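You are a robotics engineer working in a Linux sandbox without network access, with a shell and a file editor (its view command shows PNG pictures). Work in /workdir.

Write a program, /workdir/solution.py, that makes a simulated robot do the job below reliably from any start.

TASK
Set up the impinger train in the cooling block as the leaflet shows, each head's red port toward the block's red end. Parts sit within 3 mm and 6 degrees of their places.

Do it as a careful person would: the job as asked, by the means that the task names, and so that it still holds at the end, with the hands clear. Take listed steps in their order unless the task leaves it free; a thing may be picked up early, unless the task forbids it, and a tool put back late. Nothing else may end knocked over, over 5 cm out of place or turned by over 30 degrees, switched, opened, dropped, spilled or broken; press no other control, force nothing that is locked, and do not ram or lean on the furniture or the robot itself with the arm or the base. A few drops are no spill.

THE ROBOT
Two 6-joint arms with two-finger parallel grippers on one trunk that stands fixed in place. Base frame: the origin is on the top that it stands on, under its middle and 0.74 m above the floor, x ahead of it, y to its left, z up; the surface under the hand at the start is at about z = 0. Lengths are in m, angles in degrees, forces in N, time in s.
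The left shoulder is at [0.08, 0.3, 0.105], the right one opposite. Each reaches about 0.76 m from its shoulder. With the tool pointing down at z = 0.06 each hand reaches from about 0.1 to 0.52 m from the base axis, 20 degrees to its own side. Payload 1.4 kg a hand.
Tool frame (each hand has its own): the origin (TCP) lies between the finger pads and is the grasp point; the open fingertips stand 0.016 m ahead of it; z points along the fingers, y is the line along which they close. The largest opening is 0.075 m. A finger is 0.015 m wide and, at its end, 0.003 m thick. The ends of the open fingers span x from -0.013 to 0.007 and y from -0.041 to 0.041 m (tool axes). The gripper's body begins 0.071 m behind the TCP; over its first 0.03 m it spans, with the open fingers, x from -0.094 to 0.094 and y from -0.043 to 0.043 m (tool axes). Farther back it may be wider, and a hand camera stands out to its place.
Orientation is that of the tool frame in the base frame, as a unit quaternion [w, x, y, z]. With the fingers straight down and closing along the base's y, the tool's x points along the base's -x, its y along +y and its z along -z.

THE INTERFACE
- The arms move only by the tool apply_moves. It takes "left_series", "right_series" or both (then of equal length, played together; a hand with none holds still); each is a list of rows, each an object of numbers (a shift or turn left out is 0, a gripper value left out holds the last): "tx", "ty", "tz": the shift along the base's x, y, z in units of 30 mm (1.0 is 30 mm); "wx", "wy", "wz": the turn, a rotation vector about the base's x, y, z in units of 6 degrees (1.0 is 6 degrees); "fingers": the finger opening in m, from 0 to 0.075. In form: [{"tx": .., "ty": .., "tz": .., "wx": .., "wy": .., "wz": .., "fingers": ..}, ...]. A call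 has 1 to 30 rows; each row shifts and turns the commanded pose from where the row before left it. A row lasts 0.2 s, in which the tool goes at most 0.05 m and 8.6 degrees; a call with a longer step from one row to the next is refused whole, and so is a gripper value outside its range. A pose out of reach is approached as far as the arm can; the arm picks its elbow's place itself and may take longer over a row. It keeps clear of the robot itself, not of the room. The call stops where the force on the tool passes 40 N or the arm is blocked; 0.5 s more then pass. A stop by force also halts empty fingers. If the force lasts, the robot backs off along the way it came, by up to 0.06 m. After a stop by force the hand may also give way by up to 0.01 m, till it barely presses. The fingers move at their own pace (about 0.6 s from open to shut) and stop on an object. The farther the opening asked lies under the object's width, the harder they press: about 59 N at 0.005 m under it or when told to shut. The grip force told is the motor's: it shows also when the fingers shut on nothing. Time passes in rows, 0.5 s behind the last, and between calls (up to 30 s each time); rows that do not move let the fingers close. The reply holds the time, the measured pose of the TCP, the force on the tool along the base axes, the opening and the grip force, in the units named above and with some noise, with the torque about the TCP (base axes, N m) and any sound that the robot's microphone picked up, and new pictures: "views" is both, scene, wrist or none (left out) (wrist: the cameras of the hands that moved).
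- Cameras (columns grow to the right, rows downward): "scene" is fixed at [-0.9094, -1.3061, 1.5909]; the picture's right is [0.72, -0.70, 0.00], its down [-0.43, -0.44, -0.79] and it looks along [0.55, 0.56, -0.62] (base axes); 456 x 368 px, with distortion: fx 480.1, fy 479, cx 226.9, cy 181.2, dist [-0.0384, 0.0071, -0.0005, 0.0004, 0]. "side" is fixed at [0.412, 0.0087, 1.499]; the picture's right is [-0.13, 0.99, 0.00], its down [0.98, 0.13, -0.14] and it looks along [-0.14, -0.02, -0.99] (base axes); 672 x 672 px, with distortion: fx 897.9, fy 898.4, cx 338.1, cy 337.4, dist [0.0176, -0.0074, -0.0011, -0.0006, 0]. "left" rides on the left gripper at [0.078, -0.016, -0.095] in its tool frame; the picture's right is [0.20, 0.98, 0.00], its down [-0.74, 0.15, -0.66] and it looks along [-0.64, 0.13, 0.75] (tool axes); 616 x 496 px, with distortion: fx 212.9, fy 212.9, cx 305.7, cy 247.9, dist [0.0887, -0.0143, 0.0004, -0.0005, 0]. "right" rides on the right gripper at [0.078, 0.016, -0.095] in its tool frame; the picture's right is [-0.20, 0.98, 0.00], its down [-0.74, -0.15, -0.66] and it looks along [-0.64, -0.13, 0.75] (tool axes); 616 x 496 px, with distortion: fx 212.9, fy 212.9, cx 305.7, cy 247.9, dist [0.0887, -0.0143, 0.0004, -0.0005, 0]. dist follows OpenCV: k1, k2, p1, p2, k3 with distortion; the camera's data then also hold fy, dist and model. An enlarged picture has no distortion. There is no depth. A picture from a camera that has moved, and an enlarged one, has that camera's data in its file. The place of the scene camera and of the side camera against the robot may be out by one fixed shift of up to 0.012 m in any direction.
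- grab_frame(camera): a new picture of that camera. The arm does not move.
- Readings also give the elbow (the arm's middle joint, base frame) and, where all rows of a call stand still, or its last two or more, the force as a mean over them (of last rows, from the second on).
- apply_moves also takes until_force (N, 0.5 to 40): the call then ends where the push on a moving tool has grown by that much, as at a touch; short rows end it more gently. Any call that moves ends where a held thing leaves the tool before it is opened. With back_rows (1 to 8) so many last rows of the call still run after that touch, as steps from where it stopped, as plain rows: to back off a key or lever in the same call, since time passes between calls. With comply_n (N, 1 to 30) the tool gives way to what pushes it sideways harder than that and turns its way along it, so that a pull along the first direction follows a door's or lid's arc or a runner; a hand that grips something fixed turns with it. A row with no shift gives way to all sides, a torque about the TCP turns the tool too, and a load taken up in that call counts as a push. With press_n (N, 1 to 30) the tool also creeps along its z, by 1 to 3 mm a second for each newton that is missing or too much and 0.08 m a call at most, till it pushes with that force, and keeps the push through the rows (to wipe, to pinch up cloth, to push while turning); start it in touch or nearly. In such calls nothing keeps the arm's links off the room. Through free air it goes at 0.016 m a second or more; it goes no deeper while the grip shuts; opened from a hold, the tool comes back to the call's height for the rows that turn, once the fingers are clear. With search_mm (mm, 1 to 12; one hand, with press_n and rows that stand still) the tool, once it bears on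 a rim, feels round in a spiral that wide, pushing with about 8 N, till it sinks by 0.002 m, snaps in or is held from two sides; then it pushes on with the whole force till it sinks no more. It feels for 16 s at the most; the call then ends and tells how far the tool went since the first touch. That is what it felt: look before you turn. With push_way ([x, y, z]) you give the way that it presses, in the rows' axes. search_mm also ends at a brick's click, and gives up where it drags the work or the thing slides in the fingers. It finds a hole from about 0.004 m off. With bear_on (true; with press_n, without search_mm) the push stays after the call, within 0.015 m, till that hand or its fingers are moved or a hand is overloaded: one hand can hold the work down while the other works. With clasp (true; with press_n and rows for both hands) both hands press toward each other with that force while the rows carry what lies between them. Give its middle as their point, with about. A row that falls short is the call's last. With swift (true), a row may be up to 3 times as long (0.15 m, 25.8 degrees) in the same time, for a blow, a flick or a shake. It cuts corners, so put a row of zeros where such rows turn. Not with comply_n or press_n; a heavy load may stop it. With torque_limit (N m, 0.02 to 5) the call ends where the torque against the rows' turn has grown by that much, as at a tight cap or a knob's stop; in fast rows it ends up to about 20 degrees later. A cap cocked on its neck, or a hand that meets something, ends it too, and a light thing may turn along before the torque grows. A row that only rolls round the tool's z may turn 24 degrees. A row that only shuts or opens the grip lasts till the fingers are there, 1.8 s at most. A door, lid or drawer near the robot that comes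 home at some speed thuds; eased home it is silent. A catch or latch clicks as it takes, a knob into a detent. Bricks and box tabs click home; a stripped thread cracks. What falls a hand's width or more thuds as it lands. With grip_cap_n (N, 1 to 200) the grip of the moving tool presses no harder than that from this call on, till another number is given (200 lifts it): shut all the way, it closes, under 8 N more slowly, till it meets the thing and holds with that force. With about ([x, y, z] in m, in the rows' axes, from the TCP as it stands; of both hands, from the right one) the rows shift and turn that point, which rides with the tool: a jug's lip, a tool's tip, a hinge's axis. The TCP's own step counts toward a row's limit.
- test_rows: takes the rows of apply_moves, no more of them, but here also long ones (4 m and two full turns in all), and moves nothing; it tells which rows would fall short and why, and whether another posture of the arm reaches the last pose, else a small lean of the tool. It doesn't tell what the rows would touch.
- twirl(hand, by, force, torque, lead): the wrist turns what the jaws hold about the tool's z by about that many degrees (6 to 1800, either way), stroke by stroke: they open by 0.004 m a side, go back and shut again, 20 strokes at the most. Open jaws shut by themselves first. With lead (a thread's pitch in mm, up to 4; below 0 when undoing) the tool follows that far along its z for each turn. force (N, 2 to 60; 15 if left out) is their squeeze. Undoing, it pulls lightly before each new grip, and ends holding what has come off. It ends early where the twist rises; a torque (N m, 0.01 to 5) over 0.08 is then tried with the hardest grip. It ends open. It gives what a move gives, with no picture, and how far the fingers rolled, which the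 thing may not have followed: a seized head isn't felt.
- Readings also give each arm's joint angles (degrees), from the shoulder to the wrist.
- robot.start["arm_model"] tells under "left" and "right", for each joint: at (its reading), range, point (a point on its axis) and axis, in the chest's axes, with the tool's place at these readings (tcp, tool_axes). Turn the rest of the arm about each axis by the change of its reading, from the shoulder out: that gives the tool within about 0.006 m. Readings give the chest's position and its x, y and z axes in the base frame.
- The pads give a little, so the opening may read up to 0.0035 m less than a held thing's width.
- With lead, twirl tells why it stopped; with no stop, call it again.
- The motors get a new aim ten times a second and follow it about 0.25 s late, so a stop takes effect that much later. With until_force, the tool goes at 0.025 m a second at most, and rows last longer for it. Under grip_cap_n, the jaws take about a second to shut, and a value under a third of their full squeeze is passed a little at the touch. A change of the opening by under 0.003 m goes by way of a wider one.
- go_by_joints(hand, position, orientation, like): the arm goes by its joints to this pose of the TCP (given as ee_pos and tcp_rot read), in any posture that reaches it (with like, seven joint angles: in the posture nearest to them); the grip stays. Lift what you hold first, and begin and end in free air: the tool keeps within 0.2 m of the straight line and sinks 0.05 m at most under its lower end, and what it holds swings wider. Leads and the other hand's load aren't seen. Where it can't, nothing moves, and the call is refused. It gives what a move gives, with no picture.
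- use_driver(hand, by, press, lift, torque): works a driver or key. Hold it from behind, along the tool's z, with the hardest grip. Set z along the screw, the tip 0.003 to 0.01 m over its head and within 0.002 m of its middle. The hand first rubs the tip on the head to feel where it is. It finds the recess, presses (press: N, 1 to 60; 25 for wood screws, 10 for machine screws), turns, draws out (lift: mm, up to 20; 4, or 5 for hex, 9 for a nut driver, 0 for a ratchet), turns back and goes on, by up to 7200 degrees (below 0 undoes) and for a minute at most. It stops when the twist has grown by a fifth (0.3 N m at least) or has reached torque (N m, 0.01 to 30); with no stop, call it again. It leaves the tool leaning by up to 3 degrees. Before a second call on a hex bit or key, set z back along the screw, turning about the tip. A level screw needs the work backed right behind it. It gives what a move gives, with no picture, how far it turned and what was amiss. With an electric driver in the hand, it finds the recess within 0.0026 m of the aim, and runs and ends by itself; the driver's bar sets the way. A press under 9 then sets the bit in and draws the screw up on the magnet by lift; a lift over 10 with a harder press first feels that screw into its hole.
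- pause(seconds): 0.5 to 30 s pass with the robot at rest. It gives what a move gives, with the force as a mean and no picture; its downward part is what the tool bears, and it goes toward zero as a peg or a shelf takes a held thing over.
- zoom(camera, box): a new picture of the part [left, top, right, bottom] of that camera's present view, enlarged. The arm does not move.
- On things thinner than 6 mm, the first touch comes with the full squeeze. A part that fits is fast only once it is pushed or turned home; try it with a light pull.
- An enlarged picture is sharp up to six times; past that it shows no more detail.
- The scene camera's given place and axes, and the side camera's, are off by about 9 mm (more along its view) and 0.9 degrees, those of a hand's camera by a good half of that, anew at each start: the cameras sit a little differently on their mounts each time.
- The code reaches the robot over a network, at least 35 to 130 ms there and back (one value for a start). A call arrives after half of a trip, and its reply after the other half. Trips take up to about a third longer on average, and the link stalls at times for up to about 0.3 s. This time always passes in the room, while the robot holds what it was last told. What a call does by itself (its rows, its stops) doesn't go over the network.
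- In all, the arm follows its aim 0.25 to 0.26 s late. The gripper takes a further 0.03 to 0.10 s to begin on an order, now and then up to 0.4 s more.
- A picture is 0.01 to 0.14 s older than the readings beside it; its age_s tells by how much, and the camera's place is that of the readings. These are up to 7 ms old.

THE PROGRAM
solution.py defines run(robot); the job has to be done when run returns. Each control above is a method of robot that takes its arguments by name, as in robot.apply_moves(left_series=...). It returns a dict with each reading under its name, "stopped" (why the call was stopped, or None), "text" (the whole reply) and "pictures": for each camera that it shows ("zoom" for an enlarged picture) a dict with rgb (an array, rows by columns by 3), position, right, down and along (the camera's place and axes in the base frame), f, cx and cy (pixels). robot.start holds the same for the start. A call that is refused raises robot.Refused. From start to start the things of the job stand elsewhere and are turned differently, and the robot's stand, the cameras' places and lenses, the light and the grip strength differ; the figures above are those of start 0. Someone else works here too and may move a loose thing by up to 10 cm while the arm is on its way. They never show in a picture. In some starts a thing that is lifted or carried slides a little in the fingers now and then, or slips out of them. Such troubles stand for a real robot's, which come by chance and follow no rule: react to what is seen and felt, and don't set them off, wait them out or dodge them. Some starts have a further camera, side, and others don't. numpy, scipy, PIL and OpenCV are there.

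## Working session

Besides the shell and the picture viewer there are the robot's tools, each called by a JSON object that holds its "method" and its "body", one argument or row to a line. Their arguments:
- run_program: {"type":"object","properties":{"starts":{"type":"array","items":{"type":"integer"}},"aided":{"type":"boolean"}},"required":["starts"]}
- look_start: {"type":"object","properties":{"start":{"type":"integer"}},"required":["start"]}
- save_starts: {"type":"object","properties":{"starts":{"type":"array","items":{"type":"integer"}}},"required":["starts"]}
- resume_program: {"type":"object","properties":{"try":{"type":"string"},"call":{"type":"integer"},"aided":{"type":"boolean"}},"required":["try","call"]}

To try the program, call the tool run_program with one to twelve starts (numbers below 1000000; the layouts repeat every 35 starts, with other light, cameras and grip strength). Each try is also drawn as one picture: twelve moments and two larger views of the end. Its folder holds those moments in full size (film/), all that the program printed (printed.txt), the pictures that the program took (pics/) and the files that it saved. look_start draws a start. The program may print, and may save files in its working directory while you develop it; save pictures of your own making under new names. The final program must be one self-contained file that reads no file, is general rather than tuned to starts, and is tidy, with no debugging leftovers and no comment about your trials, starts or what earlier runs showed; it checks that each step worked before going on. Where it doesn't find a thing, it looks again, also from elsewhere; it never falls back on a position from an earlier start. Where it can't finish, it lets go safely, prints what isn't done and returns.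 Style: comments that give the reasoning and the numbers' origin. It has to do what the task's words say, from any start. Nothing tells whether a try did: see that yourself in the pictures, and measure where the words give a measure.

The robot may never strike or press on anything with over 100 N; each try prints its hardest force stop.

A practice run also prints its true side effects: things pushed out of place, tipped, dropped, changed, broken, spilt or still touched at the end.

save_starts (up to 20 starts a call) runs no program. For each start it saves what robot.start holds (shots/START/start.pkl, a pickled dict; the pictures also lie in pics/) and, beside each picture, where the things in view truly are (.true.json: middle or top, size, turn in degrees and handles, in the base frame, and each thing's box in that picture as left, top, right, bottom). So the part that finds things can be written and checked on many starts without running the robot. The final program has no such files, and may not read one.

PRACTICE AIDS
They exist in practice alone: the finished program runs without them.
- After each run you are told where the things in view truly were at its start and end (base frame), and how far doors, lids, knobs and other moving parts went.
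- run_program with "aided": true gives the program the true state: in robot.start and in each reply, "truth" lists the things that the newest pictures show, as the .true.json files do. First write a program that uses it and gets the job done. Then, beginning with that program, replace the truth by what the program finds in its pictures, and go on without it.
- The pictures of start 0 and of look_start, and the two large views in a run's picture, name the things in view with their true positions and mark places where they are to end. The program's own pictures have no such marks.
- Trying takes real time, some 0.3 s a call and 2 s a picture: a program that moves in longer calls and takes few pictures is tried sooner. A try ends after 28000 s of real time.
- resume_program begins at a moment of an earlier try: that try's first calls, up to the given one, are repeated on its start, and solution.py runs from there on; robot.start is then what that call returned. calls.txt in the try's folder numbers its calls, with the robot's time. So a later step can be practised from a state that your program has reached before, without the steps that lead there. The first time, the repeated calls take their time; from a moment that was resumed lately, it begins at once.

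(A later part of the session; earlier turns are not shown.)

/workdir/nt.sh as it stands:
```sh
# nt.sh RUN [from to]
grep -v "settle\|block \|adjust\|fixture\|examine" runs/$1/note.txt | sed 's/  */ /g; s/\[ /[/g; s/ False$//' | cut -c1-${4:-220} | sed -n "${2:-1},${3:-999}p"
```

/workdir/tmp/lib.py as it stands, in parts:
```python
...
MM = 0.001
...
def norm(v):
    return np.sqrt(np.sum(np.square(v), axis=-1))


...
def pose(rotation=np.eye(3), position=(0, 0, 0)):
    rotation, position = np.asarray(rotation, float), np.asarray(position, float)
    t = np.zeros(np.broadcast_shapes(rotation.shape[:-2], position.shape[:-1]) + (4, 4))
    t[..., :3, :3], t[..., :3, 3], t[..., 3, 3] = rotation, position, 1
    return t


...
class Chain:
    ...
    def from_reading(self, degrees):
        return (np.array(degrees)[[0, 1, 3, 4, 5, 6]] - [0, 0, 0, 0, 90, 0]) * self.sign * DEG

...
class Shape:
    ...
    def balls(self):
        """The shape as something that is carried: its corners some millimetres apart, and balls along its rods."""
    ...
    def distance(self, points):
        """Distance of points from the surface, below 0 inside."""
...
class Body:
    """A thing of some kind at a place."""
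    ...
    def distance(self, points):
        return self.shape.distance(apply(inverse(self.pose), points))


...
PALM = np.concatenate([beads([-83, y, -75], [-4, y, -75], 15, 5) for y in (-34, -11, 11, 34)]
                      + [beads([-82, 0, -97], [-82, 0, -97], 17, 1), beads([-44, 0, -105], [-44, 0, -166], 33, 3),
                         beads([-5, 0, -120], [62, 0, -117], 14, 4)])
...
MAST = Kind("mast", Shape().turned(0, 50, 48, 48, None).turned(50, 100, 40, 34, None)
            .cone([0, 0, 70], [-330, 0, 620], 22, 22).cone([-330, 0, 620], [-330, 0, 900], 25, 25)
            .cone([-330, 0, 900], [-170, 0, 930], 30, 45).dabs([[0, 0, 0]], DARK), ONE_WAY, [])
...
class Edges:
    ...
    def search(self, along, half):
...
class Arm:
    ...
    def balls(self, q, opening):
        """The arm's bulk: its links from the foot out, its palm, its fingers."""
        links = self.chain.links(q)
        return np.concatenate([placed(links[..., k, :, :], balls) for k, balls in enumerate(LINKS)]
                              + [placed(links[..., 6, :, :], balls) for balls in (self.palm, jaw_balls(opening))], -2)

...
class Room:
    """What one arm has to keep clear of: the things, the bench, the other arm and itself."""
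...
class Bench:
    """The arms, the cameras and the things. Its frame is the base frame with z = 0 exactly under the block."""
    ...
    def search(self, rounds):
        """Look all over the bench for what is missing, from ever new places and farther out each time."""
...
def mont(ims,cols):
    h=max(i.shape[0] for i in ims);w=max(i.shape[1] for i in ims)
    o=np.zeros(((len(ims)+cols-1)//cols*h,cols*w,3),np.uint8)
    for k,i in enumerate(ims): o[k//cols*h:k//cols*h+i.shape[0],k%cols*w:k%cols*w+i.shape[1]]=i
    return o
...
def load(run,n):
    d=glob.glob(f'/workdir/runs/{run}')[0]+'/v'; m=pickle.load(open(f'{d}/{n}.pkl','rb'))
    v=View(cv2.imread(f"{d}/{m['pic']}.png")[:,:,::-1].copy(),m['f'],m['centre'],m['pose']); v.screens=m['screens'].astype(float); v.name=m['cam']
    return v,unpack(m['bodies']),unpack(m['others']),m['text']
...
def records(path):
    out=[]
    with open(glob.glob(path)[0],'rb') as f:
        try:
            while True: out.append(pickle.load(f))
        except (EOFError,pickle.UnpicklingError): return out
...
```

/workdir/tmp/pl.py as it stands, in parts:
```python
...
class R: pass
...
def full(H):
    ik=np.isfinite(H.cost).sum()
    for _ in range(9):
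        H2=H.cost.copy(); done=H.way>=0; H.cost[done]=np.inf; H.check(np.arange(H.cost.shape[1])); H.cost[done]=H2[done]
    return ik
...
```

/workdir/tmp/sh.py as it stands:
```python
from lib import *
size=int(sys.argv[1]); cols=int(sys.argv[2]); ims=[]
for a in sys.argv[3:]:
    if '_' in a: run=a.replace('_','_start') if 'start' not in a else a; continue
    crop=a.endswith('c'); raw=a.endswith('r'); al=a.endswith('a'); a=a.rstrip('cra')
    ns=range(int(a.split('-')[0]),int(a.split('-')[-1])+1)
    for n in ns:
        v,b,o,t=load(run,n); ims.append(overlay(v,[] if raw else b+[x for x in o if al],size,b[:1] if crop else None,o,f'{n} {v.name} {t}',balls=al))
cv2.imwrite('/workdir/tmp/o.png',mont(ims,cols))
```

{"method": "run_program", "body": {
  "starts": [0,1]
}}

```text
start 0: the program ran to its end; ended at 83 s after 1489 calls; force stops 0; side effects: none; picture: runs/018_start0/film.png
truly, at the start (base frame, m): impinger bottle middle [0.506, 0.276, 0.053], turned -14.0 degrees; impinger bottle middle [0.16, 0.198, 0.053], turned -142.0 degrees; impinger bottle middle [0.269, 0.201, 0.053], turned 123.0 degrees; impinger bottle middle [0.116, 0.079, 0.053], turned 127.0 degrees; impinger head middle [0.169, -0.102, 0.018], turned -139.0 degrees; impinger head middle [0.589, -0.339, 0.018], turned 66.0 degrees; impinger head middle [0.347, -0.185, 0.031], turned 50.0 degrees; impinger head middle [0.487, -0.013, 0.018], turned 7.0 degrees; bridge tube middle [0.428, 0.129, 0.024], turned -139.0 degrees; bridge tube middle [0.337, 0.161, 0.024], turned 145.0 degrees; bridge tube middle [0.31, -0.03, 0.024], turned 99.0 degrees; inlet nozzle middle [0.12, -0.19, 0.021], turned 171.0 degrees; outlet nipple middle [0.479, 0.106, 0.021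], turned -79.0 degrees; head stand middle [0.411, -0.326, 0.048], turned 13.0 degrees; display board middle [0.367, 0.575, 0.007], turned -90.0 degrees; cell block middle [0.265, 0.585, 0.011], turned -90.0 degrees
truly, at the end (base frame, m): impinger bottle middle [0.506, 0.276, 0.053], turned -14.0 degrees; impinger bottle middle [0.16, 0.198, 0.053], turned -142.0 degrees; impinger bottle middle [0.269, 0.201, 0.053], turned 123.0 degrees; impinger bottle middle [0.116, 0.079, 0.053], turned 127.0 degrees; impinger head middle [0.169, -0.102, 0.018], turned -139.0 degrees; impinger head middle [0.589, -0.339, 0.018], turned 66.0 degrees; impinger head middle [0.347, -0.185, 0.031], turned 50.0 degrees; impinger head middle [0.487, -0.013, 0.018], turned 7.0 degrees; bridge tube middle [0.428, 0.129, 0.024], turned -139.0 degrees; bridge tube middle [0.337, 0.161, 0.024], turned 145.0 degrees; bridge tube middle [0.31, -0.03, 0.024], turned 99.0 degrees; inlet nozzle middle [0.12, -0.19, 0.021], turned 171.0 degrees; outlet nipple middle [0.479, 0.106, 0.021], turned -79.0 degrees; fittings block middle [0.25, -0.01, 0.01], turned -90.0 degrees; leaflet middle [0.624, 0.03, 0.133], turned -90.0 degrees; head stand middle [0.411, -0.326, 0.048], turned 13.0 degrees
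every row is in reach
every row is in reach
1484

start 1: the program ran to its end; ended at 182 s after 1257 calls; force stops 0; side effects: none; picture: runs/018_start1/film.png
truly, at the start (base frame, m): impinger bottle middle [0.232, 0.165, 0.053], turned -162.0 degrees; impinger bottle middle [0.129, -0.181, 0.053], turned -16.0 degrees; impinger bottle middle [0.466, -0.143, 0.053], turned 174.0 degrees; impinger bottle middle [0.157, -0.109, 0.053], turned 64.0 degrees; impinger head middle [0.466, -0.32, 0.012], turned -61.0 degrees; impinger head middle [0.318, -0.093, 0.018], turned 172.0 degrees; impinger head middle [0.119, -0.519, 0.018], turned -79.0 degrees; impinger head middle [0.354, -0.578, 0.018], turned 77.0 degrees; bridge tube middle [0.304, -0.311, 0.024], turned -131.0 degrees; bridge tube middle [0.429, 0.038, 0.024], turned -172.0 degrees; bridge tube middle [0.325, -0.005, 0.024], turned 116.0 degrees; inlet nozzle middle [0.482, -0.196, 0.008], turned 132.0 degrees; outlet nipple middle [0.496, 0.103, 0.021], turned -7.0 degrees; display board middle [0.367, 0.375, 0.007], turned -90.0 degrees; air pump middle [0.445, 0.425, 0.022], turned 0.0 degrees; battery cell middle [0.283, 0.385, 0.016], turned 90.0 degrees
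truly, at the end (base frame, m): impinger bottle middle [0.232, 0.165, 0.053], turned -162.0 degrees; impinger bottle middle [0.129, -0.181, 0.053], turned -16.0 degrees; impinger bottle middle [0.466, -0.143, 0.053], turned 174.0 degrees; impinger bottle middle [0.157, -0.109, 0.053], turned 64.0 degrees; impinger head middle [0.466, -0.32, 0.012], turned -61.0 degrees; impinger head middle [0.318, -0.093, 0.018], turned 172.0 degrees; impinger head middle [0.119, -0.519, 0.018], turned -79.0 degrees; impinger head middle [0.354, -0.578, 0.018], turned 77.0 degrees; bridge tube middle [0.304, -0.311, 0.024], turned -131.0 degrees; bridge tube middle [0.429, 0.038, 0.024], turned -172.0 degrees; bridge tube middle [0.325, -0.005, 0.024], turned 116.0 degrees; inlet nozzle middle [0.482, -0.196, 0.008], turned 132.0 degrees; outlet nipple middle [0.496, 0.103, 0.021], turned -7.0 degrees; fittings block middle [0.25, -0.21, 0.01], turned -90.0 degrees; battery cell middle [0.247, 0.385, 0.016], turned -90.0 degrees; battery cell middle [0.283, 0.385, 0.016], turned 90.0 degrees
right hand would fall short: row 21, 22, 23, 24, 25, 26, 27, 28, 29, 30 (row 21: the arm would meet the robot's body; short by 0.007 m and 2.0 degrees; no clear posture reaches the last pose from here)
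right hand would fall short: row 21, 22, 23, 24, 25, 26, 27, 28, 29, 30 (row 21: the arm would meet the robot's body; short by 0.016 m and 6.0 degrees; another posture of the arm reaches the last pose)
1252
```

```bash
cd /workdir/tmp; cat > t42.py <<'E'
from pl import *
import re
data=[]
for s in (0,1):
    r=R(); r.start=pickle.load(open(f'../shots/{s}/start.pkl','rb')); b=Bench(r); arm=b.arms[s]
    out=pickle.load(open(f'../runs/018_start{s}/body.pkl','rb')); why_=collections.Counter(); free=[];hit=[]
    for side,Q,t in out:
        m=re.search(r'\(row (\d+): ([^;]*);',t)
        if not m: free+=list(Q[[15,20,24,27,30]]); why_[t[:40]]+=1; continue
        k=int(m[1]); why_[m[2]]+=1; free+=list(Q[max(k-3,0):k-1])
        if 'body' in m[2]: hit.append(Q[k])
    print(why_); data.append((arm,np.array(free),np.array(hit)))
if __name__=='__main__':
  ims=[]
  for arm,free,hit in data:
    def dist(q):
        B=arm.balls(q,.075); hand,col=B[:,Room.ARM:],B[:,:Room.FOOT+5]
        own=np.array([(cdist(h[:,:3],c[:,:3])-h[:,3:]-c[:,3]).min(0) for h,c in zip(hand,col)])
        mast=np.array([(Body(MAST,pose()).distance(x[:,:3])-x[:,3]).min() for x in B])
        return own[:,:3].min(1),own[:,3:].min(1),mast,(B[:,4:,2]-B[:,4:,3]).min(1)
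    F,H=dist(free),dist(hit)
    for i,j in ((0,2),(1,2),(0,1)):
        im=np.full((500,500,3),255,'u1')
        for g in range(0,500,50): im[g]=im[:,g]=(0 if g==100 else 220)
        for D,c in ((F,(0,160,0)),(H,(0,0,255))):
            for x,y in zip(D[i],D[j]): cv2.circle(im,(int(100+x*2500),int(100+y*2500)),1,c,-1)
        ims.append(im)
  cv2.imwrite('o.png',mont(ims,3))
E
python3 t42.py
```

```text
Counter({"the arm would meet the robot's body": 853, 'every row is in reach': 630, 'the arm would meet the other arm': 1})
Counter({"the arm would meet the robot's body": 709, 'every row is in reach': 541, 'the arm would meet the other arm': 2})
```

View /workdir/tmp/o.png

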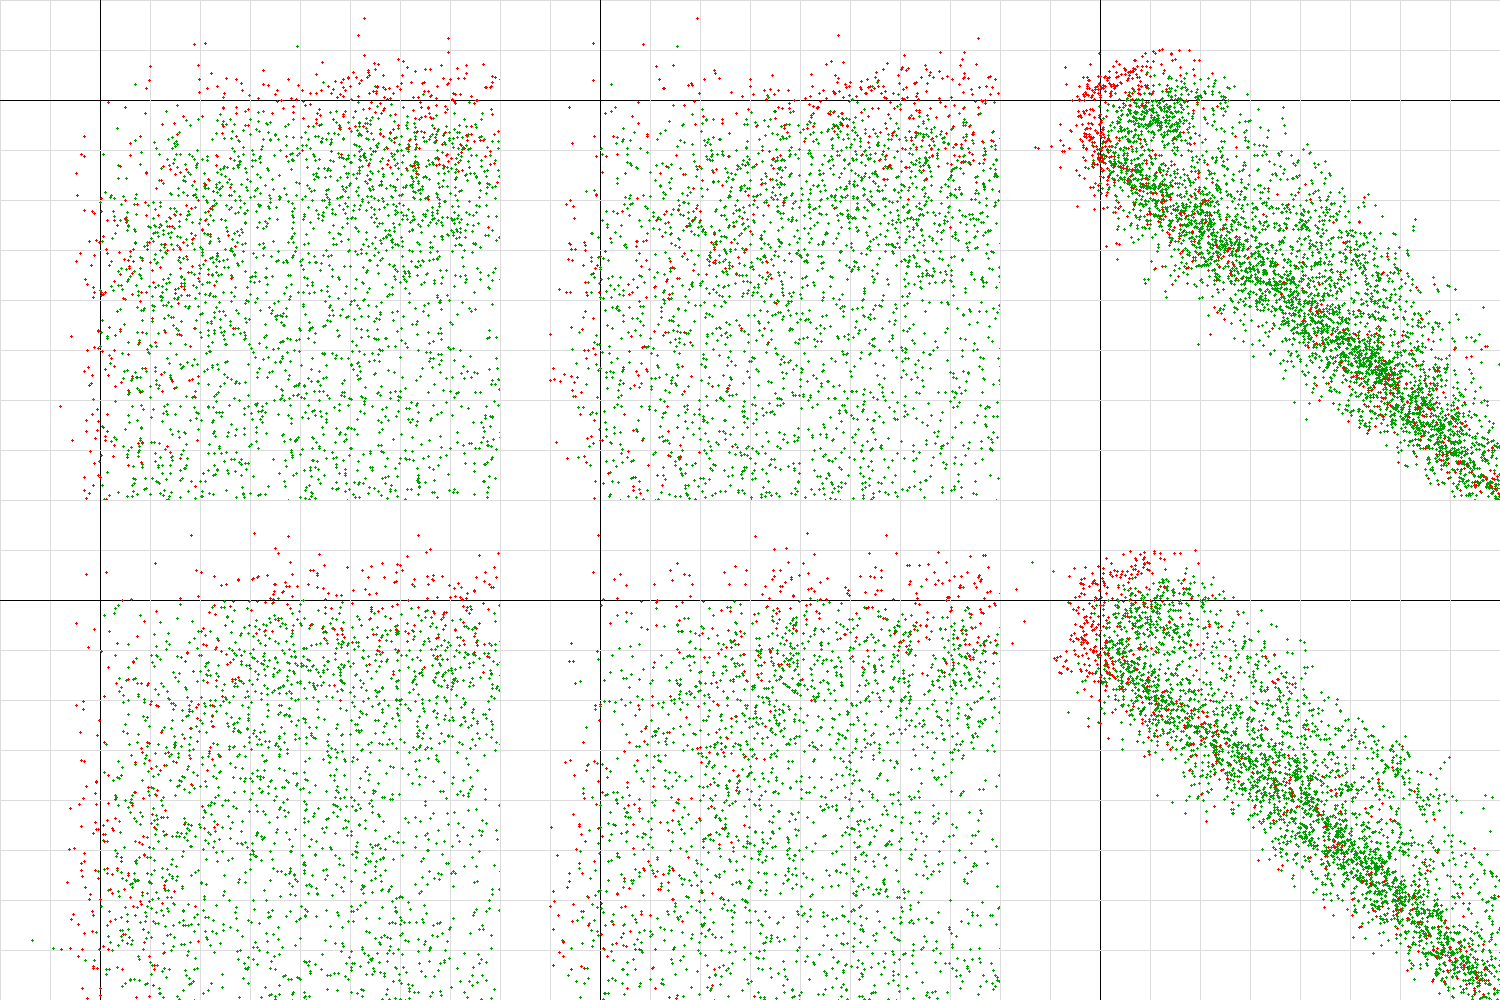

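```bash
cd /workdir/tmp; cat > t43.py <<'E'
from t42 import *
from scipy.spatial import cKDTree
ims=[]
for arm,free,hit in data:
    FB=arm.balls(free,.075)[:,Room.ARM-2:].reshape(-1,4)
    g=np.stack(np.meshgrid(np.arange(-.15,.2,.005),np.arange(-.45,.45,.005),np.arange(0,.3,.005),indexing='ij'),-1)
    occ=np.zeros(g.shape[:3],bool)
    for r in np.unique(np.round(FB[:,3]/.004)):
        s=FB[np.round(FB[:,3]/.004)==r]; occ|=(cKDTree(s[:,:3]).query(g.reshape(-1,3),distance_upper_bound=.06)[0]<max(r*.004,.005)).reshape(occ.shape)
    B=arm.balls(hit,.075); hand,col=B[:,Room.ARM:],B[:,:Room.FOOT+5]
    own=np.array([(cdist(h[:,:3],c[:,:3])-h[:,3:]-c[:,3]).min() for h,c in zip(hand,col)])
    mast=np.array([(Body(MAST,pose()).distance(x[:,:3])-x[:,3]).min() for x in B])
    un=(own>.008)&(mast>.008); print(un.sum())
    low=np.array([h[(h[:,2]-h[:,3]).argmin()] for h in hand[un]])
    print(np.sort(np.round((low[:,2]-low[:,3])/MM))[::8])
    for z in (2,4,7,12,18,30):
        im=cv2.resize(np.where(occ[:,:,z,None],[200,255,200],[255,255,255]).astype('u1'),None,fx=4,fy=4,interpolation=0)
        im[120]=0; im[:,360]=0; im[200]=150; im[:,440]=im[:,280]=150
        for l in low:
            if abs(l[2]-l[3]-z*.005)<.008+z*.0006: cv2.circle(im,(int((l[1]+.45)*800),int((l[0]+.15)*800)),2,(0,0,255),-1)
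        cv2.putText(im,str(z*5),(3,14),0,.5,0); ims.append(im)
cv2.imwrite('o.png',mont([ims[k//2+6*(k%2)] for k in range(12)],2))
E
python3 t43.py
```

```text
Counter({"the arm would meet the robot's body": 853, 'every row is in reach': 630, 'the arm would meet the other arm': 1})
Counter({"the arm would meet the robot's body": 709, 'every row is in reach': 541, 'the arm would meet the other arm': 2})
300
[-60. -39. -28. -18. -13.  -9.  -2.   2.   7.  12.  15.  18.  24.  31.  37.  41.  50.  56.  65.  80.  86.  95.  97. 104. 110. 114. 118. 123. 131. 134. 140. 149. 155.
 163. 167. 172. 179. 188.]
248
[-51. -37. -29. -12.  -3.   2.   6.  11.  14.  20.  24.  29.  35.  46.  57.  77.  83.  94. 102. 108. 116. 123. 131. 136. 143. 148. 154. 160. 169. 175. 188.]
```

View /workdir/tmp/o.png

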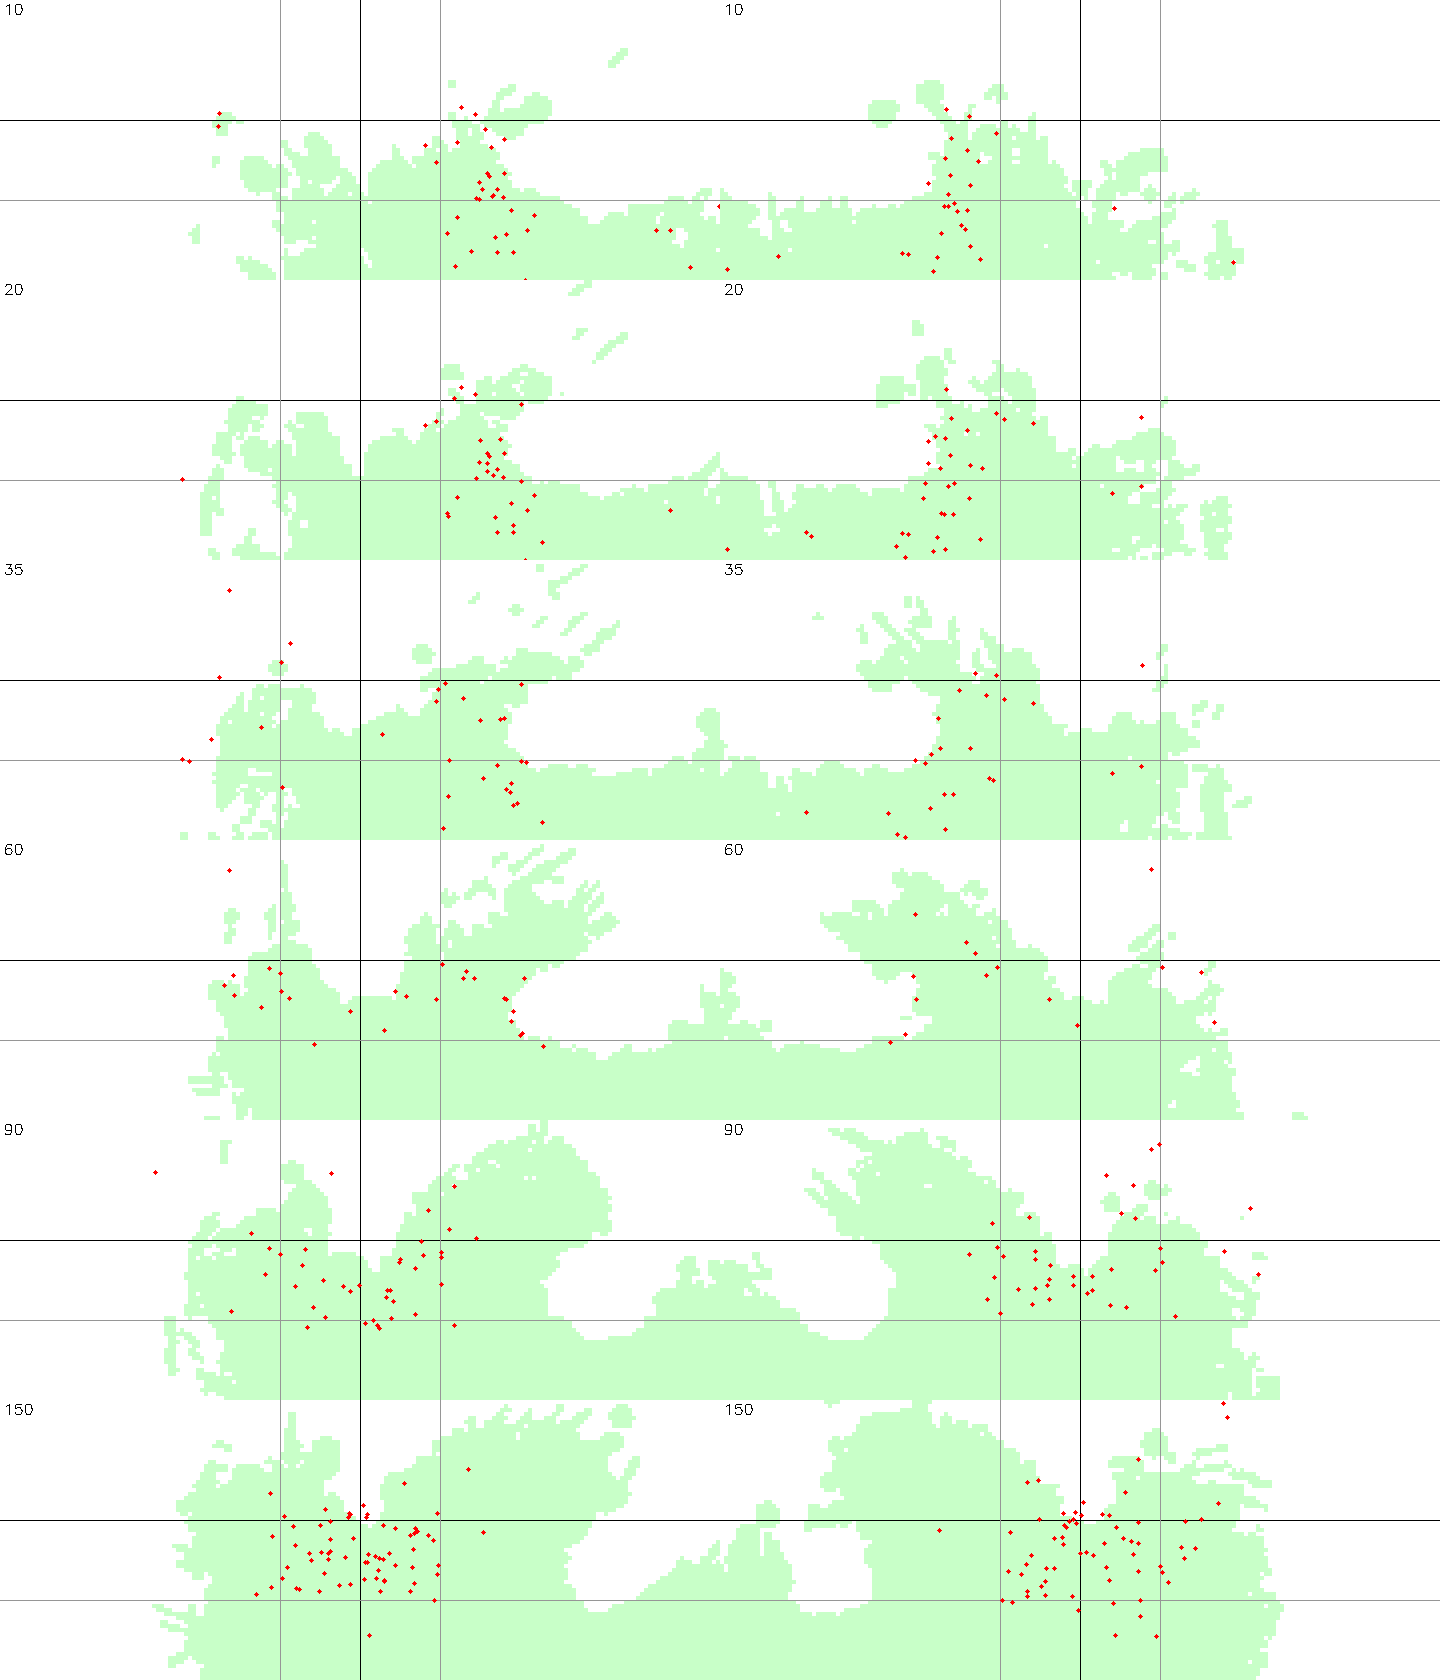

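```bash
cd /workdir/tmp; cat > t43.py <<'E'
from t42 import *
from scipy.spatial import cKDTree
from scipy.optimize import minimize
FB=np.concatenate([arm.balls(f,.075)*[1,arm.way,1,1] for arm,f,h in data]); HB=np.concatenate([arm.balls(h,.075)*[1,arm.way,1,1] for arm,f,h in data])
def own(B): return np.array([(cdist(h[:,:3],c[:,:3])-h[:,3:]-c[:,3]).min() for h,c in zip(B[:,Room.ARM:],B[:,:Room.FOOT+5])])
def box(B,lo,hi):
    B=B[:,Room.FOOT+5:]; o=np.maximum(lo-B[...,:3],B[...,:3]-hi); return (norm(np.maximum(o,0))+np.minimum(o.max(-1),0)-B[...,3]).min(1)
def mast(B): return np.array([(Body(MAST,pose()).distance(x[:,:3])-x[:,3]).min() for x in B])
o,m=own(HB),mast(HB); pc=[0,1,5,25,50,75,95,99,100]
for h in (.055,.067,.08):
    lo,hi=np.array([.022,.2,0]),np.array([.098,.4,h]); d=box(HB,lo,hi); s=(o>.008)&(m>.04); print(h,'free',np.percentile(box(FB,lo,hi),[0,.3,1,3])/MM,'hit',s.sum(),np.percentile(d[s],pc)/MM)
d=box(HB,lo,np.array([.098,.4,.067])); un=(o>.01)&(d>.015); print('rest',un.sum(),np.percentile(m[un],pc)/MM)
print('own',np.percentile(o[(m>.04)&(d>.015)],pc)/MM)
for x,mm in zip(HB[un],m[un]):
    if mm>.024: k=(Body(MAST,pose()).distance(x[:,:3])-x[:,3]).argmin(); print(round(mm/MM),k,(x[k]/MM).round(),end='; ')
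print(Room.ARM,len(PALM))
for run,call in (('017_start17',412),('017_start16',418)):
    r=records(f'/workdir/runs/{run}/moves.pkl')[call-1][2]; arm=data[0][0]; B=arm.balls(arm.told.from_reading(r['left_joint angles'])[None],.052); print(own(B),box(B,lo,np.array([.098,.4,.067])),mast(B))
E
python3 t43.py
```

```text
Counter({"the arm would meet the robot's body": 853, 'every row is in reach': 630, 'the arm would meet the other arm': 1})
Counter({"the arm would meet the robot's body": 709, 'every row is in reach': 541, 'the arm would meet the other arm': 2})
0.055 free [-14.88  -1.67   4.62  11.2 ] hit 183 [-18.6  -16.86 -14.1   -7.33  -1.15   4.77 235.52 254.65 257.83]
0.067 free [-14.88  -5.1   -1.24   7.04] hit 183 [-28.04 -20.22 -15.3   -9.19  -5.6    1.47 227.86 242.65 245.83]
0.08 free [-21.   -13.36  -6.15   1.68] hit 183 [-28.48 -26.61 -18.71 -11.44  -6.65   0.32 217.23 229.65 232.83]
rest 775 [-32.65 -21.04 -14.29  -5.06   4.8   16.56  33.66  45.35  96.79]
own [-43.78 -19.64 -18.32 -10.28  -5.71  -0.6  212.69 249.71 250.97]
26 50 [-21. -12. 199.   2.]; 27 106 [-40.  21. 225.   2.]; 40 16 [ -8.  36. 273.  42.]; 79 14 [ 67. -31. 230.  42.]; 28 16 [-17. -13. 275.  42.]; 27 160 [-33.  27. 234.  13.]; 25 106 [-24.  10. 203.   2.]; 29 14 [  1. -35. 237.  42.]; 28 156 [-22.   7. 229.  13.]; 32 156 [-24.  41. 213.  13.]; 29 14 [-21. -38. 271.  42.]; 40 40 [-18.  -7. 283.  33.]; 26 151 [-28. -27. 215.  10.]; 27 106 [-17.   1. 197.   2.]; 34 106 [-26.  -5. 224.   2.]; 44 40 [-37. -39. 310.  33.]; 25 14 [ -6. -38. 236.  42.]; 29 40 [-43. -19. 300.  33.]; 33 16 [-14.  22. 277.  42.]; 26 106 [-29.   7. 213.   2.]; 30 16 [-15.  25. 270.  42.]; 37 40 [-18.  -8. 277.  33.]; 28 160 [-17.  -3. 219.  13.]; 24 156 [-26.  -2. 228.  13.]; 24 45 [ 33.  17. 143.  19.]; 26 106 [-28.  10.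 211.   2.]; 46 14 [ -4. -64. 250.  42.]; 26 160 [-19.   8. 218.  13.]; 32 106 [-34. -10. 234.   2.]; 51 16 [-25.  47. 316.  42.]; 45 14 [ -5. -19. 286.  42.]; 41 14 [  3. -25. 262.  42.]; 27 106 [-11.  -6. 186.   2.]; 26 45 [-34. -17. 253.  19.]; 24 110 [-84.  47. 221.   2.]; 40 40 [ -2. -54. 224.  33.]; 59 101 [  41. -113.   53.   14.]; 38 165 [-47. -18. 288.  14.]; 42 161 [-31.  12. 271.  14.]; 32 146 [-38. -31. 236.   7.]; 24 146 [-28.  -7. 218.   7.]; 32 14 [ -7. -53. 238.  42.]; 32 165 [-45.  -2. 278.  14.]; 26 106 [-11.   8. 185.   2.]; 25 136 [-28. -21. 206.   4.]; 39 40 [-18.   4. 283.  33.]; 87 161 [  48. -125.  109.   14.]; 25 106 [-42. -21. 226.   2.]; 30 45 [  9.  64. 138.  19.]; 33 32 [  9.   4. 191.  15.]; 27 106 [-29. -11. 215.   2.]; 30 160 [-24. -16. 232.  13.]; 32 100 [-29.  14. 245.  13.]; 29 44 [-54. -60. 109.  14.]; 31 45 [ 70. -68.  51.  19.]; 34 14 [-12. -52. 251.  42.]; 48 14 [ -8.  18. 298.  42.]; 31 14 [-13. -38. 259.  42.]; 27 126 [  1. -14. 166.   3.]; 30 45 [-17. -14. 232.  19.]; 29 160 [-16.  17. 217.  13.]; 39 159 [-32. -22. 262.  13.]; 42 14 [  1. -10. 274.  42.]; 26 16 [ 19.  61. 167.  42.]; 39 44 [-155.  -66.  257.   14.]; 40 16 [-33.  47. 306.  42.]; 43 91 [-40. -23. 275.  10.]; 31 105 [-45. -58. 207.  14.]; 27 110 [ 14.  16. 140.   2.]; 41 44 [-132.  -74.  248.   14.]; 30 45 [-37.  15. 267.  19.]; 32 16 [  7.  63. 199.  42.]; 32 43 [-59. -65. 210.  14.]; 32 160 [-48.   9. 280.  13.]; 37 44 [-132.  -59.  209.   14.]; 25 16 [ 25.  54. 167.  42.]; 34 45 [-68. -67. 121.  19.]; 25 100 [-10.  -5. 203.  13.]; 25 96 [-18. -27. 204.  13.]; 31 14 [  0. -44. 233.  42.]; 41 14 [-16.  -6. 301.  42.]; 36 40 [-22.  -2. 283.  33.]; 29 46 [-17.  -4. 201.   2.]; 44 40 [-16.  16. 286.  33.]; 30 100 [-16.  25. 213.  13.]; 27 40 [-17. -47. 229.  33.]; 52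 45 [111. -43.  22.  19.]; 26 14 [ -1. -21. 242.  42.]; 25 46 [-19.  13. 192.   2.]; 34 46 [-34.   6. 239.   2.]; 34 45 [-51. -75. 133.  19.]; 26 100 [-18.   0. 217.  13.]; 25 136 [-28. -38. 182.   4.]; 26 39 [-23. -29. 255.  33.]; 40 40 [-15.  -8. 279.  33.]; 30 40 [ -3. -23. 234.  33.]; 41 14 [ -3. -19. 275.  42.]; 97 14 [ 88. -69. 215.  42.]; 38 14 [  6. -31. 251.  42.]; 30 46 [-24.  10. 211.   2.]; 30 100 [-53.  33. 267.  13.]; 26 45 [ -9.  -5. 215.  19.]; 29 100 [-35. -19. 247.  13.]; 40 40 [-45. -44. 309.  33.]; 27 100 [-32. -11. 242.  13.]; 27 45 [-28.  10. 247.  19.]; 35 40 [-24. -71. 217.  33.]; 25 105 [-16.  22. 207.  14.]; 29 100 [-64.  30. 286.  13.]; 31 14 [ -7. -47. 241.  42.]; 34 46 [  2.  13. 176.   2.]; 25 106 [ 29. -30. 126.   2.]; 29 103 [-50.  -2. 279.  14.]; 26 46 [-20.   0. 199.   2.]; 35 45 [-76. -73. 158.  19.]; 17 28
[0.08] [0.05] [0.03]
[0.03] [-0.01] [0.08]
```

```bash
cd /workdir/tmp; python3 sh.py 400 4 017_1 335 336 337 339 017_14 120 121 129 130 136 137 138 141
```

```text
(no output)
```

View /workdir/tmp/o.png

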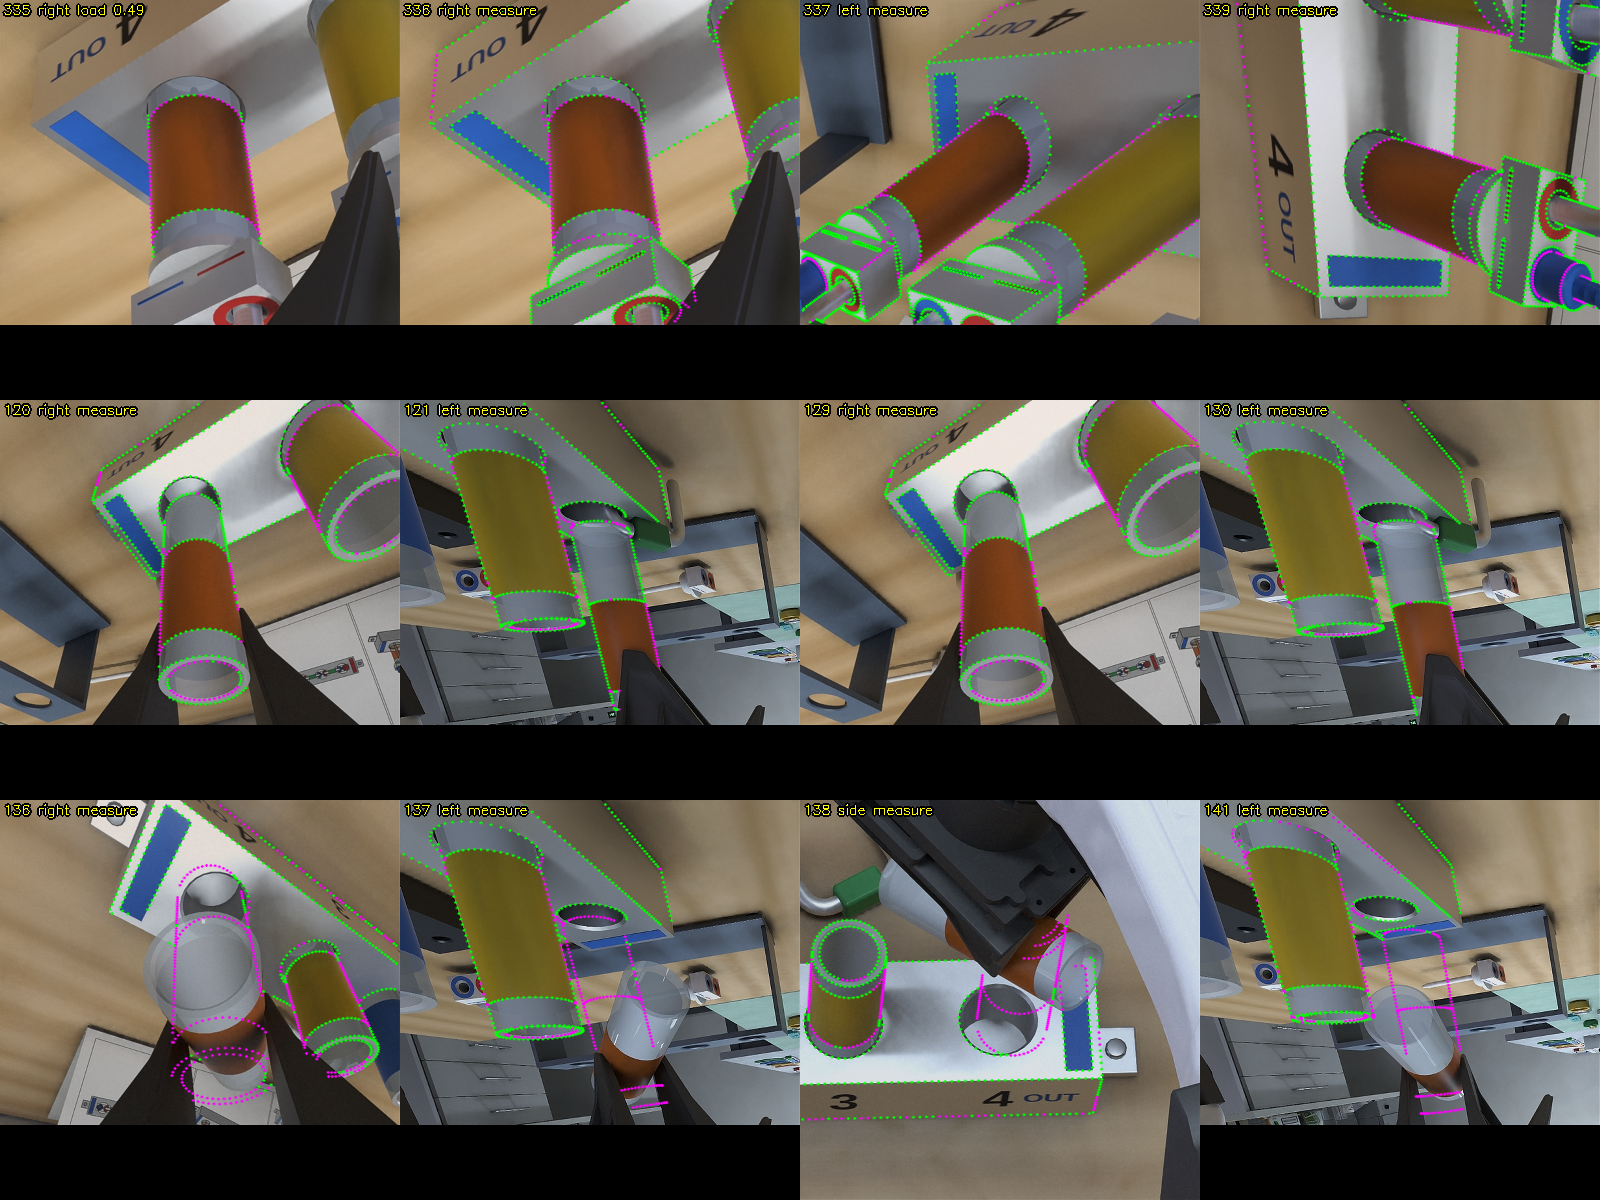

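```bash
cd /workdir; sh nt.sh 017_start5 1 999 200 | tail -42; grep -n "bridge" runs/017_start14/note.txt | head -5
```

```text
 720 1186 83 c500 in [0.44 0.32 -1.93 -0.15 0.42 0.05] [0.4, -0.4, -0.4]
 722 1190 83 c501 home [0.81 -0.07 -0.02 -0.32 -0.08 0.11] [0.7, 0.6, 2.1] 
 725 1195 83 c505 refit 0 0.96 [-0.85 0.78 -0.1 0.26 -0.37 0. ]
 725 1196 83 c505 measure [0.96 0.6 ] [0.86 0.9 ] off [0.09 0.34 -0.04] tilt 0.6 arm [0.43 1.63 -0.51] yaw [119.83] right#249 left#250
 725 1196 83 c505 TURN 8 right from 120 by -120 cost 2.28 w 21 [-3. 9. 92. 66. 7. 32.]
 736 1208 83 c509 refit 0 0.96 [-0.22 0.58 -0.02 -0.15 -0.17 0.12]
 736 1208 83 c509 measure [0.97 0.57] [0.9 0.97] off [0.02 0.41 0.05] tilt 0.3 arm [0.11 1.24 0.27] yaw [119.88] right#251 scene#252
 741 1212 83 c513 width 20.50 [0.18 0.72 -0.71 0.09 0.08 0.2 ]
 753 1235 84 c520 refit 0 0.94 [0.1 0.54 0.04 -0.16 -0.31 0.03]
 753 1235 84 c520 measure [0.94 0.59] [0.88 0.94] off [0.27 0.12 -0.14] tilt 0.4 arm [-0.06 0.4 0.17] yaw [-0.29] right#253 scene#254
 753 1235 84 c520 TAKE bridge [149.05 70.21 20.41] left cost 1.03 w 13 [-91. -19. 145. 33. 41. 59.] [0. 0. 60.]
 760 1243 84 c523 again 1.00 [1.4 0.37 4.38 0.22 0.01 -0.05] ['#255', '#256']
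 764 1247 84 c527 width 12.10 [-0.19 0.46 -0.76 0.32 -0.01 -0.13]
 766 1251 84 c529 refit 0 1.19 [0.56 0.77 -0.1 0.04 -0.29 -0.31] #257
 766 1251 84 c529 INSERT 9 bridge cost 0.44 facing 0 [-49. 36. 55. 52. -27. -32.]
 774 1262 84 c533 refit 0 1.22 [0.33 -0.04 -0.54 -0.15 0.18 0.23] #258
 774 1264 85 c534 unlocated 0.37 #259
 774 1264 85 c534 TROUBLE the place of the bridge is not to be seen
 774 1264 85 c534 INSERT 9 bridge cost 1.42 facing 0 [-49. 36. 55. 52. -28. -32.]
 774 1265 85 c535 refit 0 1.20 [0.06 0. 0.08 0.01 -0.01 0.02] #260
 774 1267 85 c536 unlocated 0.37 #261
 774 1267 85 c536 TROUBLE the place of the bridge is not to be seen
 774 1267 85 c536 INSERT 9 bridge cost 2.42 facing 0 [-49. 36. 55. 52. -28. -32.]
 774 1269 85 c537 refit 0 1.19 [0.99 -0.11 -0.15 0.2 2.13 -0.23] #262
 774 1271 86 c538 unlocated 0.37 #263
 774 1271 86 c538 TROUBLE the place of the bridge is not to be seen
 774 1271 86 c538 DOWN bridge [298.82 180.95 0. ] cost 1.61 [-49. -9. 137. 41. 46. 74.]
 781 1282 86 c540 refit 0 1.13 [-1.13 0.15 0.4 -0.3 -1.91 0.41] #264
 791 1295 86 c549 inspect left 1.05 ['#265']
 791 1295 86 c549 TAKE bridge [303.94 177.66 24.36] right cost 1.15 w 13 [67. 37. 82. 22. -25. -28.] [0. 0. 60.]
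 804 1306 87 c553 again 0.94 [-1.05 1.85 2.97 -0.02 -0.13 -0.33] ['#266']
 811 1312 87 c560 width 12.10 [0.09 0.71 -0.73 -0.02 0.19 0.29]
 813 1316 87 c562 refit 0 1.23 [-1.24 0.31 -0.17 0.28 -0. -0.57] #267
 813 1316 87 c562 INSERT 9 bridge cost 0.68 facing 180 [12. 12. 87. 69. 44. 73.]
 819 1327 87 c565 refit 0 1.26 [-0.12 0.37 1.53 -0.18 -0.32 0.11] #268
 819 1330 87 c566 unlocated 0.32 #269
 819 1330 87 c566 TROUBLE the place of the bridge is not to be seen
 819 1330 87 c566 INSERT 9 bridge cost 1.62 facing 180 [12. 12. 87. 69. 43. 73.]
 819 1333 88 c567 refit 0 1.25 [0.01 0.02 0.04 -0.01 0.03 0.04] #270
 819 1335 88 c568 unlocated 0.27 #271
 819 1335 88 c568 TROUBLE the place of the bridge is not to be seen
 819 1335 88 c568 END 8
37:  62   98   8 c40 examine bridge side [ 133.13 -131.29   40.  ] 0.96 #21
38:  62  100   8 c41 examine bridge side [ 414.1  -243.11   40.  ] 1.01 #22
65: 130  249  43 c80 examine bridge side [374.53  84.16  40.  ] 0.95 #57
```

```bash
cd /workdir; sh nt.sh 017_start5 1 999 150 | grep "TAKE\|TURN\|INSERT\|DOWN\|TROUBLE\|yaw \[[-0-9]" | tail -52 | head -42 | cut -c1-135; cd tmp; python3 sh.py 500 3 017_5 259 269 254a 252a 017_14 22a
```

```text
 380 626 57 c270 TAKE head [492.07 -334.66 18.57] right cost 2.65 w 42 [-8. 30. 91. 48. 9. 37.] [0. 0. 60.]
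 391 643 58 c279 INSERT 5 head cost 2.50 facing 150 [58. 23. 118. 29. -75. 100.]
 407 675 58 c287 measure [1.06 1.01] [1.01 1.02 1.17] off [0.73 -0.58 98.4 ] tilt 1.3 arm [0.45 -0.37 -0.46] yaw [149.43] right#176 sid
 417 695 59 c295 measure [1.06 0.78] [0.96 1.04 0.99] off [-0.62 0.98 16.29] tilt 0.7 arm [1.17 0.97 -0.77] yaw [150.32] right#179 left
 430 719 59 c304 measure [1.08 0.81] [1. 0.98 1.03] off [0.08 -0.14 0.33] tilt 0.3 arm [2.05 0.1 -0.85] yaw [150.09] right#182 left#183
 430 720 59 c304 TURN 5 left from 150 by -53 cost 2.57 w 42 [-55. 38. 55. 59. 12. 22.]
 444 731 60 c308 measure [0.99 1.18] [1.04] off [-0.26 0.05 0.49] tilt 0.1 arm [1. 0.34 0.21] yaw [149.86] left#186
 458 752 61 c321 measure [0.99 1.07] [1.01 1.07] off [-0.01 -0.29 0.11] tilt 0.2 arm [0.62 -0.4 -0.07] yaw [97.39] left#187 scene#188
 458 752 61 c321 TURN 5 right from 97 by -97 cost 0.96 w 42 [24. 19. 83. 69. 29. 71.]
 471 765 61 c325 measure [0.97 0.91] [0.99 1.09] off [0.09 -0.52 0.02] tilt 0.1 arm [1.73 -1.14 -0.02] yaw [97.39] right#189 scene#190
 487 794 61 c337 measure [0.92 1.15] [1.18 1.05] off [-0.37 0.6 0.28] tilt 0.2 arm [0.76 -0.01 0.03] yaw [0.63] right#191 scene#192
 487 796 63 c337 TAKE head [184.73 -331.73 16.88] right cost 3.29 w 42 [9. 4. 126. 62. -10. 12.] [0. 0. 60.]
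 502 815 64 c349 INSERT 6 head cost 1.95 facing -105 [0. 1. 116. 39. 57. 61.]
 506 828 65 c354 measure [0.96 1.04] [0.93 0.95 1.05] off [1.07 -0.44 101.69] tilt 0.9 arm [1.18 -0.34 -0.01] yaw [-105.18] right#198 s
 516 848 65 c362 measure [0.96 0.91] [0.96 1.05 0.96] off [0.93 0.46 15.92] tilt 0.2 arm [1.95 -0.95 0.32] yaw [-105.21] right#201 side
 528 868 66 c370 measure [1. 0.9] [0.91 0.93 1.01] off [0.41 0.19 0.03] tilt 0.2 arm [1.73 0.3 0.16] yaw [-104.93] right#204 left#205 s
 528 868 66 c370 TURN 6 left from -105 by 105 cost 1.64 w 42 [-46. 40. 65. 33. -48. -39.]
 534 878 66 c374 measure [0.99 0.86] [0.87 0.88 1.11] off [0.27 0.33 0.02] tilt 0.1 arm [1.75 0.27 0.36] yaw [-105.02] left#207 right#2
 555 917 68 c390 measure [0.66 0.92] [0.77 0.68] off [-2.17 2.58 0.81] tilt 5.5 arm [4.74 1.92 -3.63] yaw [-0.1] left#210 right#211
 555 918 69 c390 TAKE head [139.06 -564.12 33.01] right cost 3.47 w 42 [-101. 14. 123. 51. 22. -71.] [0. 0. 60.]
 582 953 71 c403 DOWN head [134.19 -600.12 18. ] cost 2.25 [-81. 11. 116. 52. -0. -100.]
 593 970 71 c412 TAKE head [187.54 -603.12 20.88] right cost 2.48 w 42 [-94. 24. 111. 59. 28. -86.] [0. 0. 60.]
 603 985 72 c422 INSERT 7 head cost 2.06 facing -120 [-11. -5. 121. 37. 54. 57.]
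 612 1009 73 c428 measure [0.96 0.98] [0.57 0.64 0.76] off [-0.11 -2.89 102.06] tilt 1.0 arm [1.02 -1.63 0.46] yaw [-119.42] right#221 
 622 1031 75 c435 measure [0.98 0.81] [0.91 0.66 0.59] off [-0.05 1.99 15.67] tilt 0.2 arm [1.43 -1.36 0.26] yaw [-120.08] right#224 le
 636 1055 76 c444 measure [1.04 0.71] [0.89 0.65 0.58] off [0.49 0.34 0.06] tilt 0.0 arm [1.46 -0.19 0.28] yaw [-119.95] right#227 left
 636 1055 76 c444 TURN 7 right from -120 by 120 cost 2.01 w 21 [10. 10. 91. 67. -9. -39.]
 642 1065 77 c448 measure [0.91 0.81] [0.69 0.65 0.71] off [0.2 0.54 0.22] tilt 0.2 arm [0.24 0.73 0.82] yaw [-119.92] right#230 left#2
 660 1097 78 c461 measure [0.91 0.84] [0.76 0.64 0.76] off [0.47 0.06 0.01] tilt 0.1 arm [0.96 0.93 0.78] yaw [-0.17] right#233 left#23
 660 1097 79 c461 TAKE head [508.41 -468.48 17.42] right cost 4.49 w 6 [-9. 44. 71. 61. -15. 106.] [0. 0. 60.]
 672 1112 80 c471 DOWN head [70.45 -576.88 18. ] cost 2.46 [-57. 19. 109. 60. -12. 57.]
 686 1131 81 c480 TAKE head [126.75 -581.12 20.37] right cost 2.88 w 42 [-105. 26. 110. 65. 25. -70.] [0. 0. 60.]
 701 1150 81 c490 INSERT 8 head cost 2.14 facing 120 [19. -2. 117. 45. -57. -68.]
 708 1166 82 c493 measure [0.96 1.14] [1.12] off [0.64 2.65 102.32] tilt 1.0 arm [0.01 1.15 -0.18] yaw [120.97] right#246
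 714 1177 83 c498 measure [0.94 0.72] [0.91 0.88] off [0.56 -1.42 15.72] tilt 0.4 arm [0.55 1.82 -0.18] yaw [119.62] right#247 left#248
 725 1196 83 c505 measure [0.96 0.6 ] [0.86 0.9 ] off [0.09 0.34 -0.04] tilt 0.6 arm [0.43 1.63 -0.51] yaw [119.83] right#249 left#250
 725 1196 83 c505 TURN 8 right from 120 by -120 cost 2.28 w 21 [-3. 9. 92. 66. 7. 32.]
 736 1208 83 c509 measure [0.97 0.57] [0.9 0.97] off [0.02 0.41 0.05] tilt 0.3 arm [0.11 1.24 0.27] yaw [119.88] right#251 scene#252
 753 1235 84 c520 measure [0.94 0.59] [0.88 0.94] off [0.27 0.12 -0.14] tilt 0.4 arm [-0.06 0.4 0.17] yaw [-0.29] right#253 scene#254
 753 1235 84 c520 TAKE bridge [149.05 70.21 20.41] left cost 1.03 w 13 [-91. -19. 145. 33. 41. 59.] [0. 0. 60.]
 766 1251 84 c529 INSERT 9 bridge cost 0.44 facing 0 [-49. 36. 55. 52. -27. -32.]
 774 1264 85 c534 TROUBLE the place of the bridge is not to be seen
```

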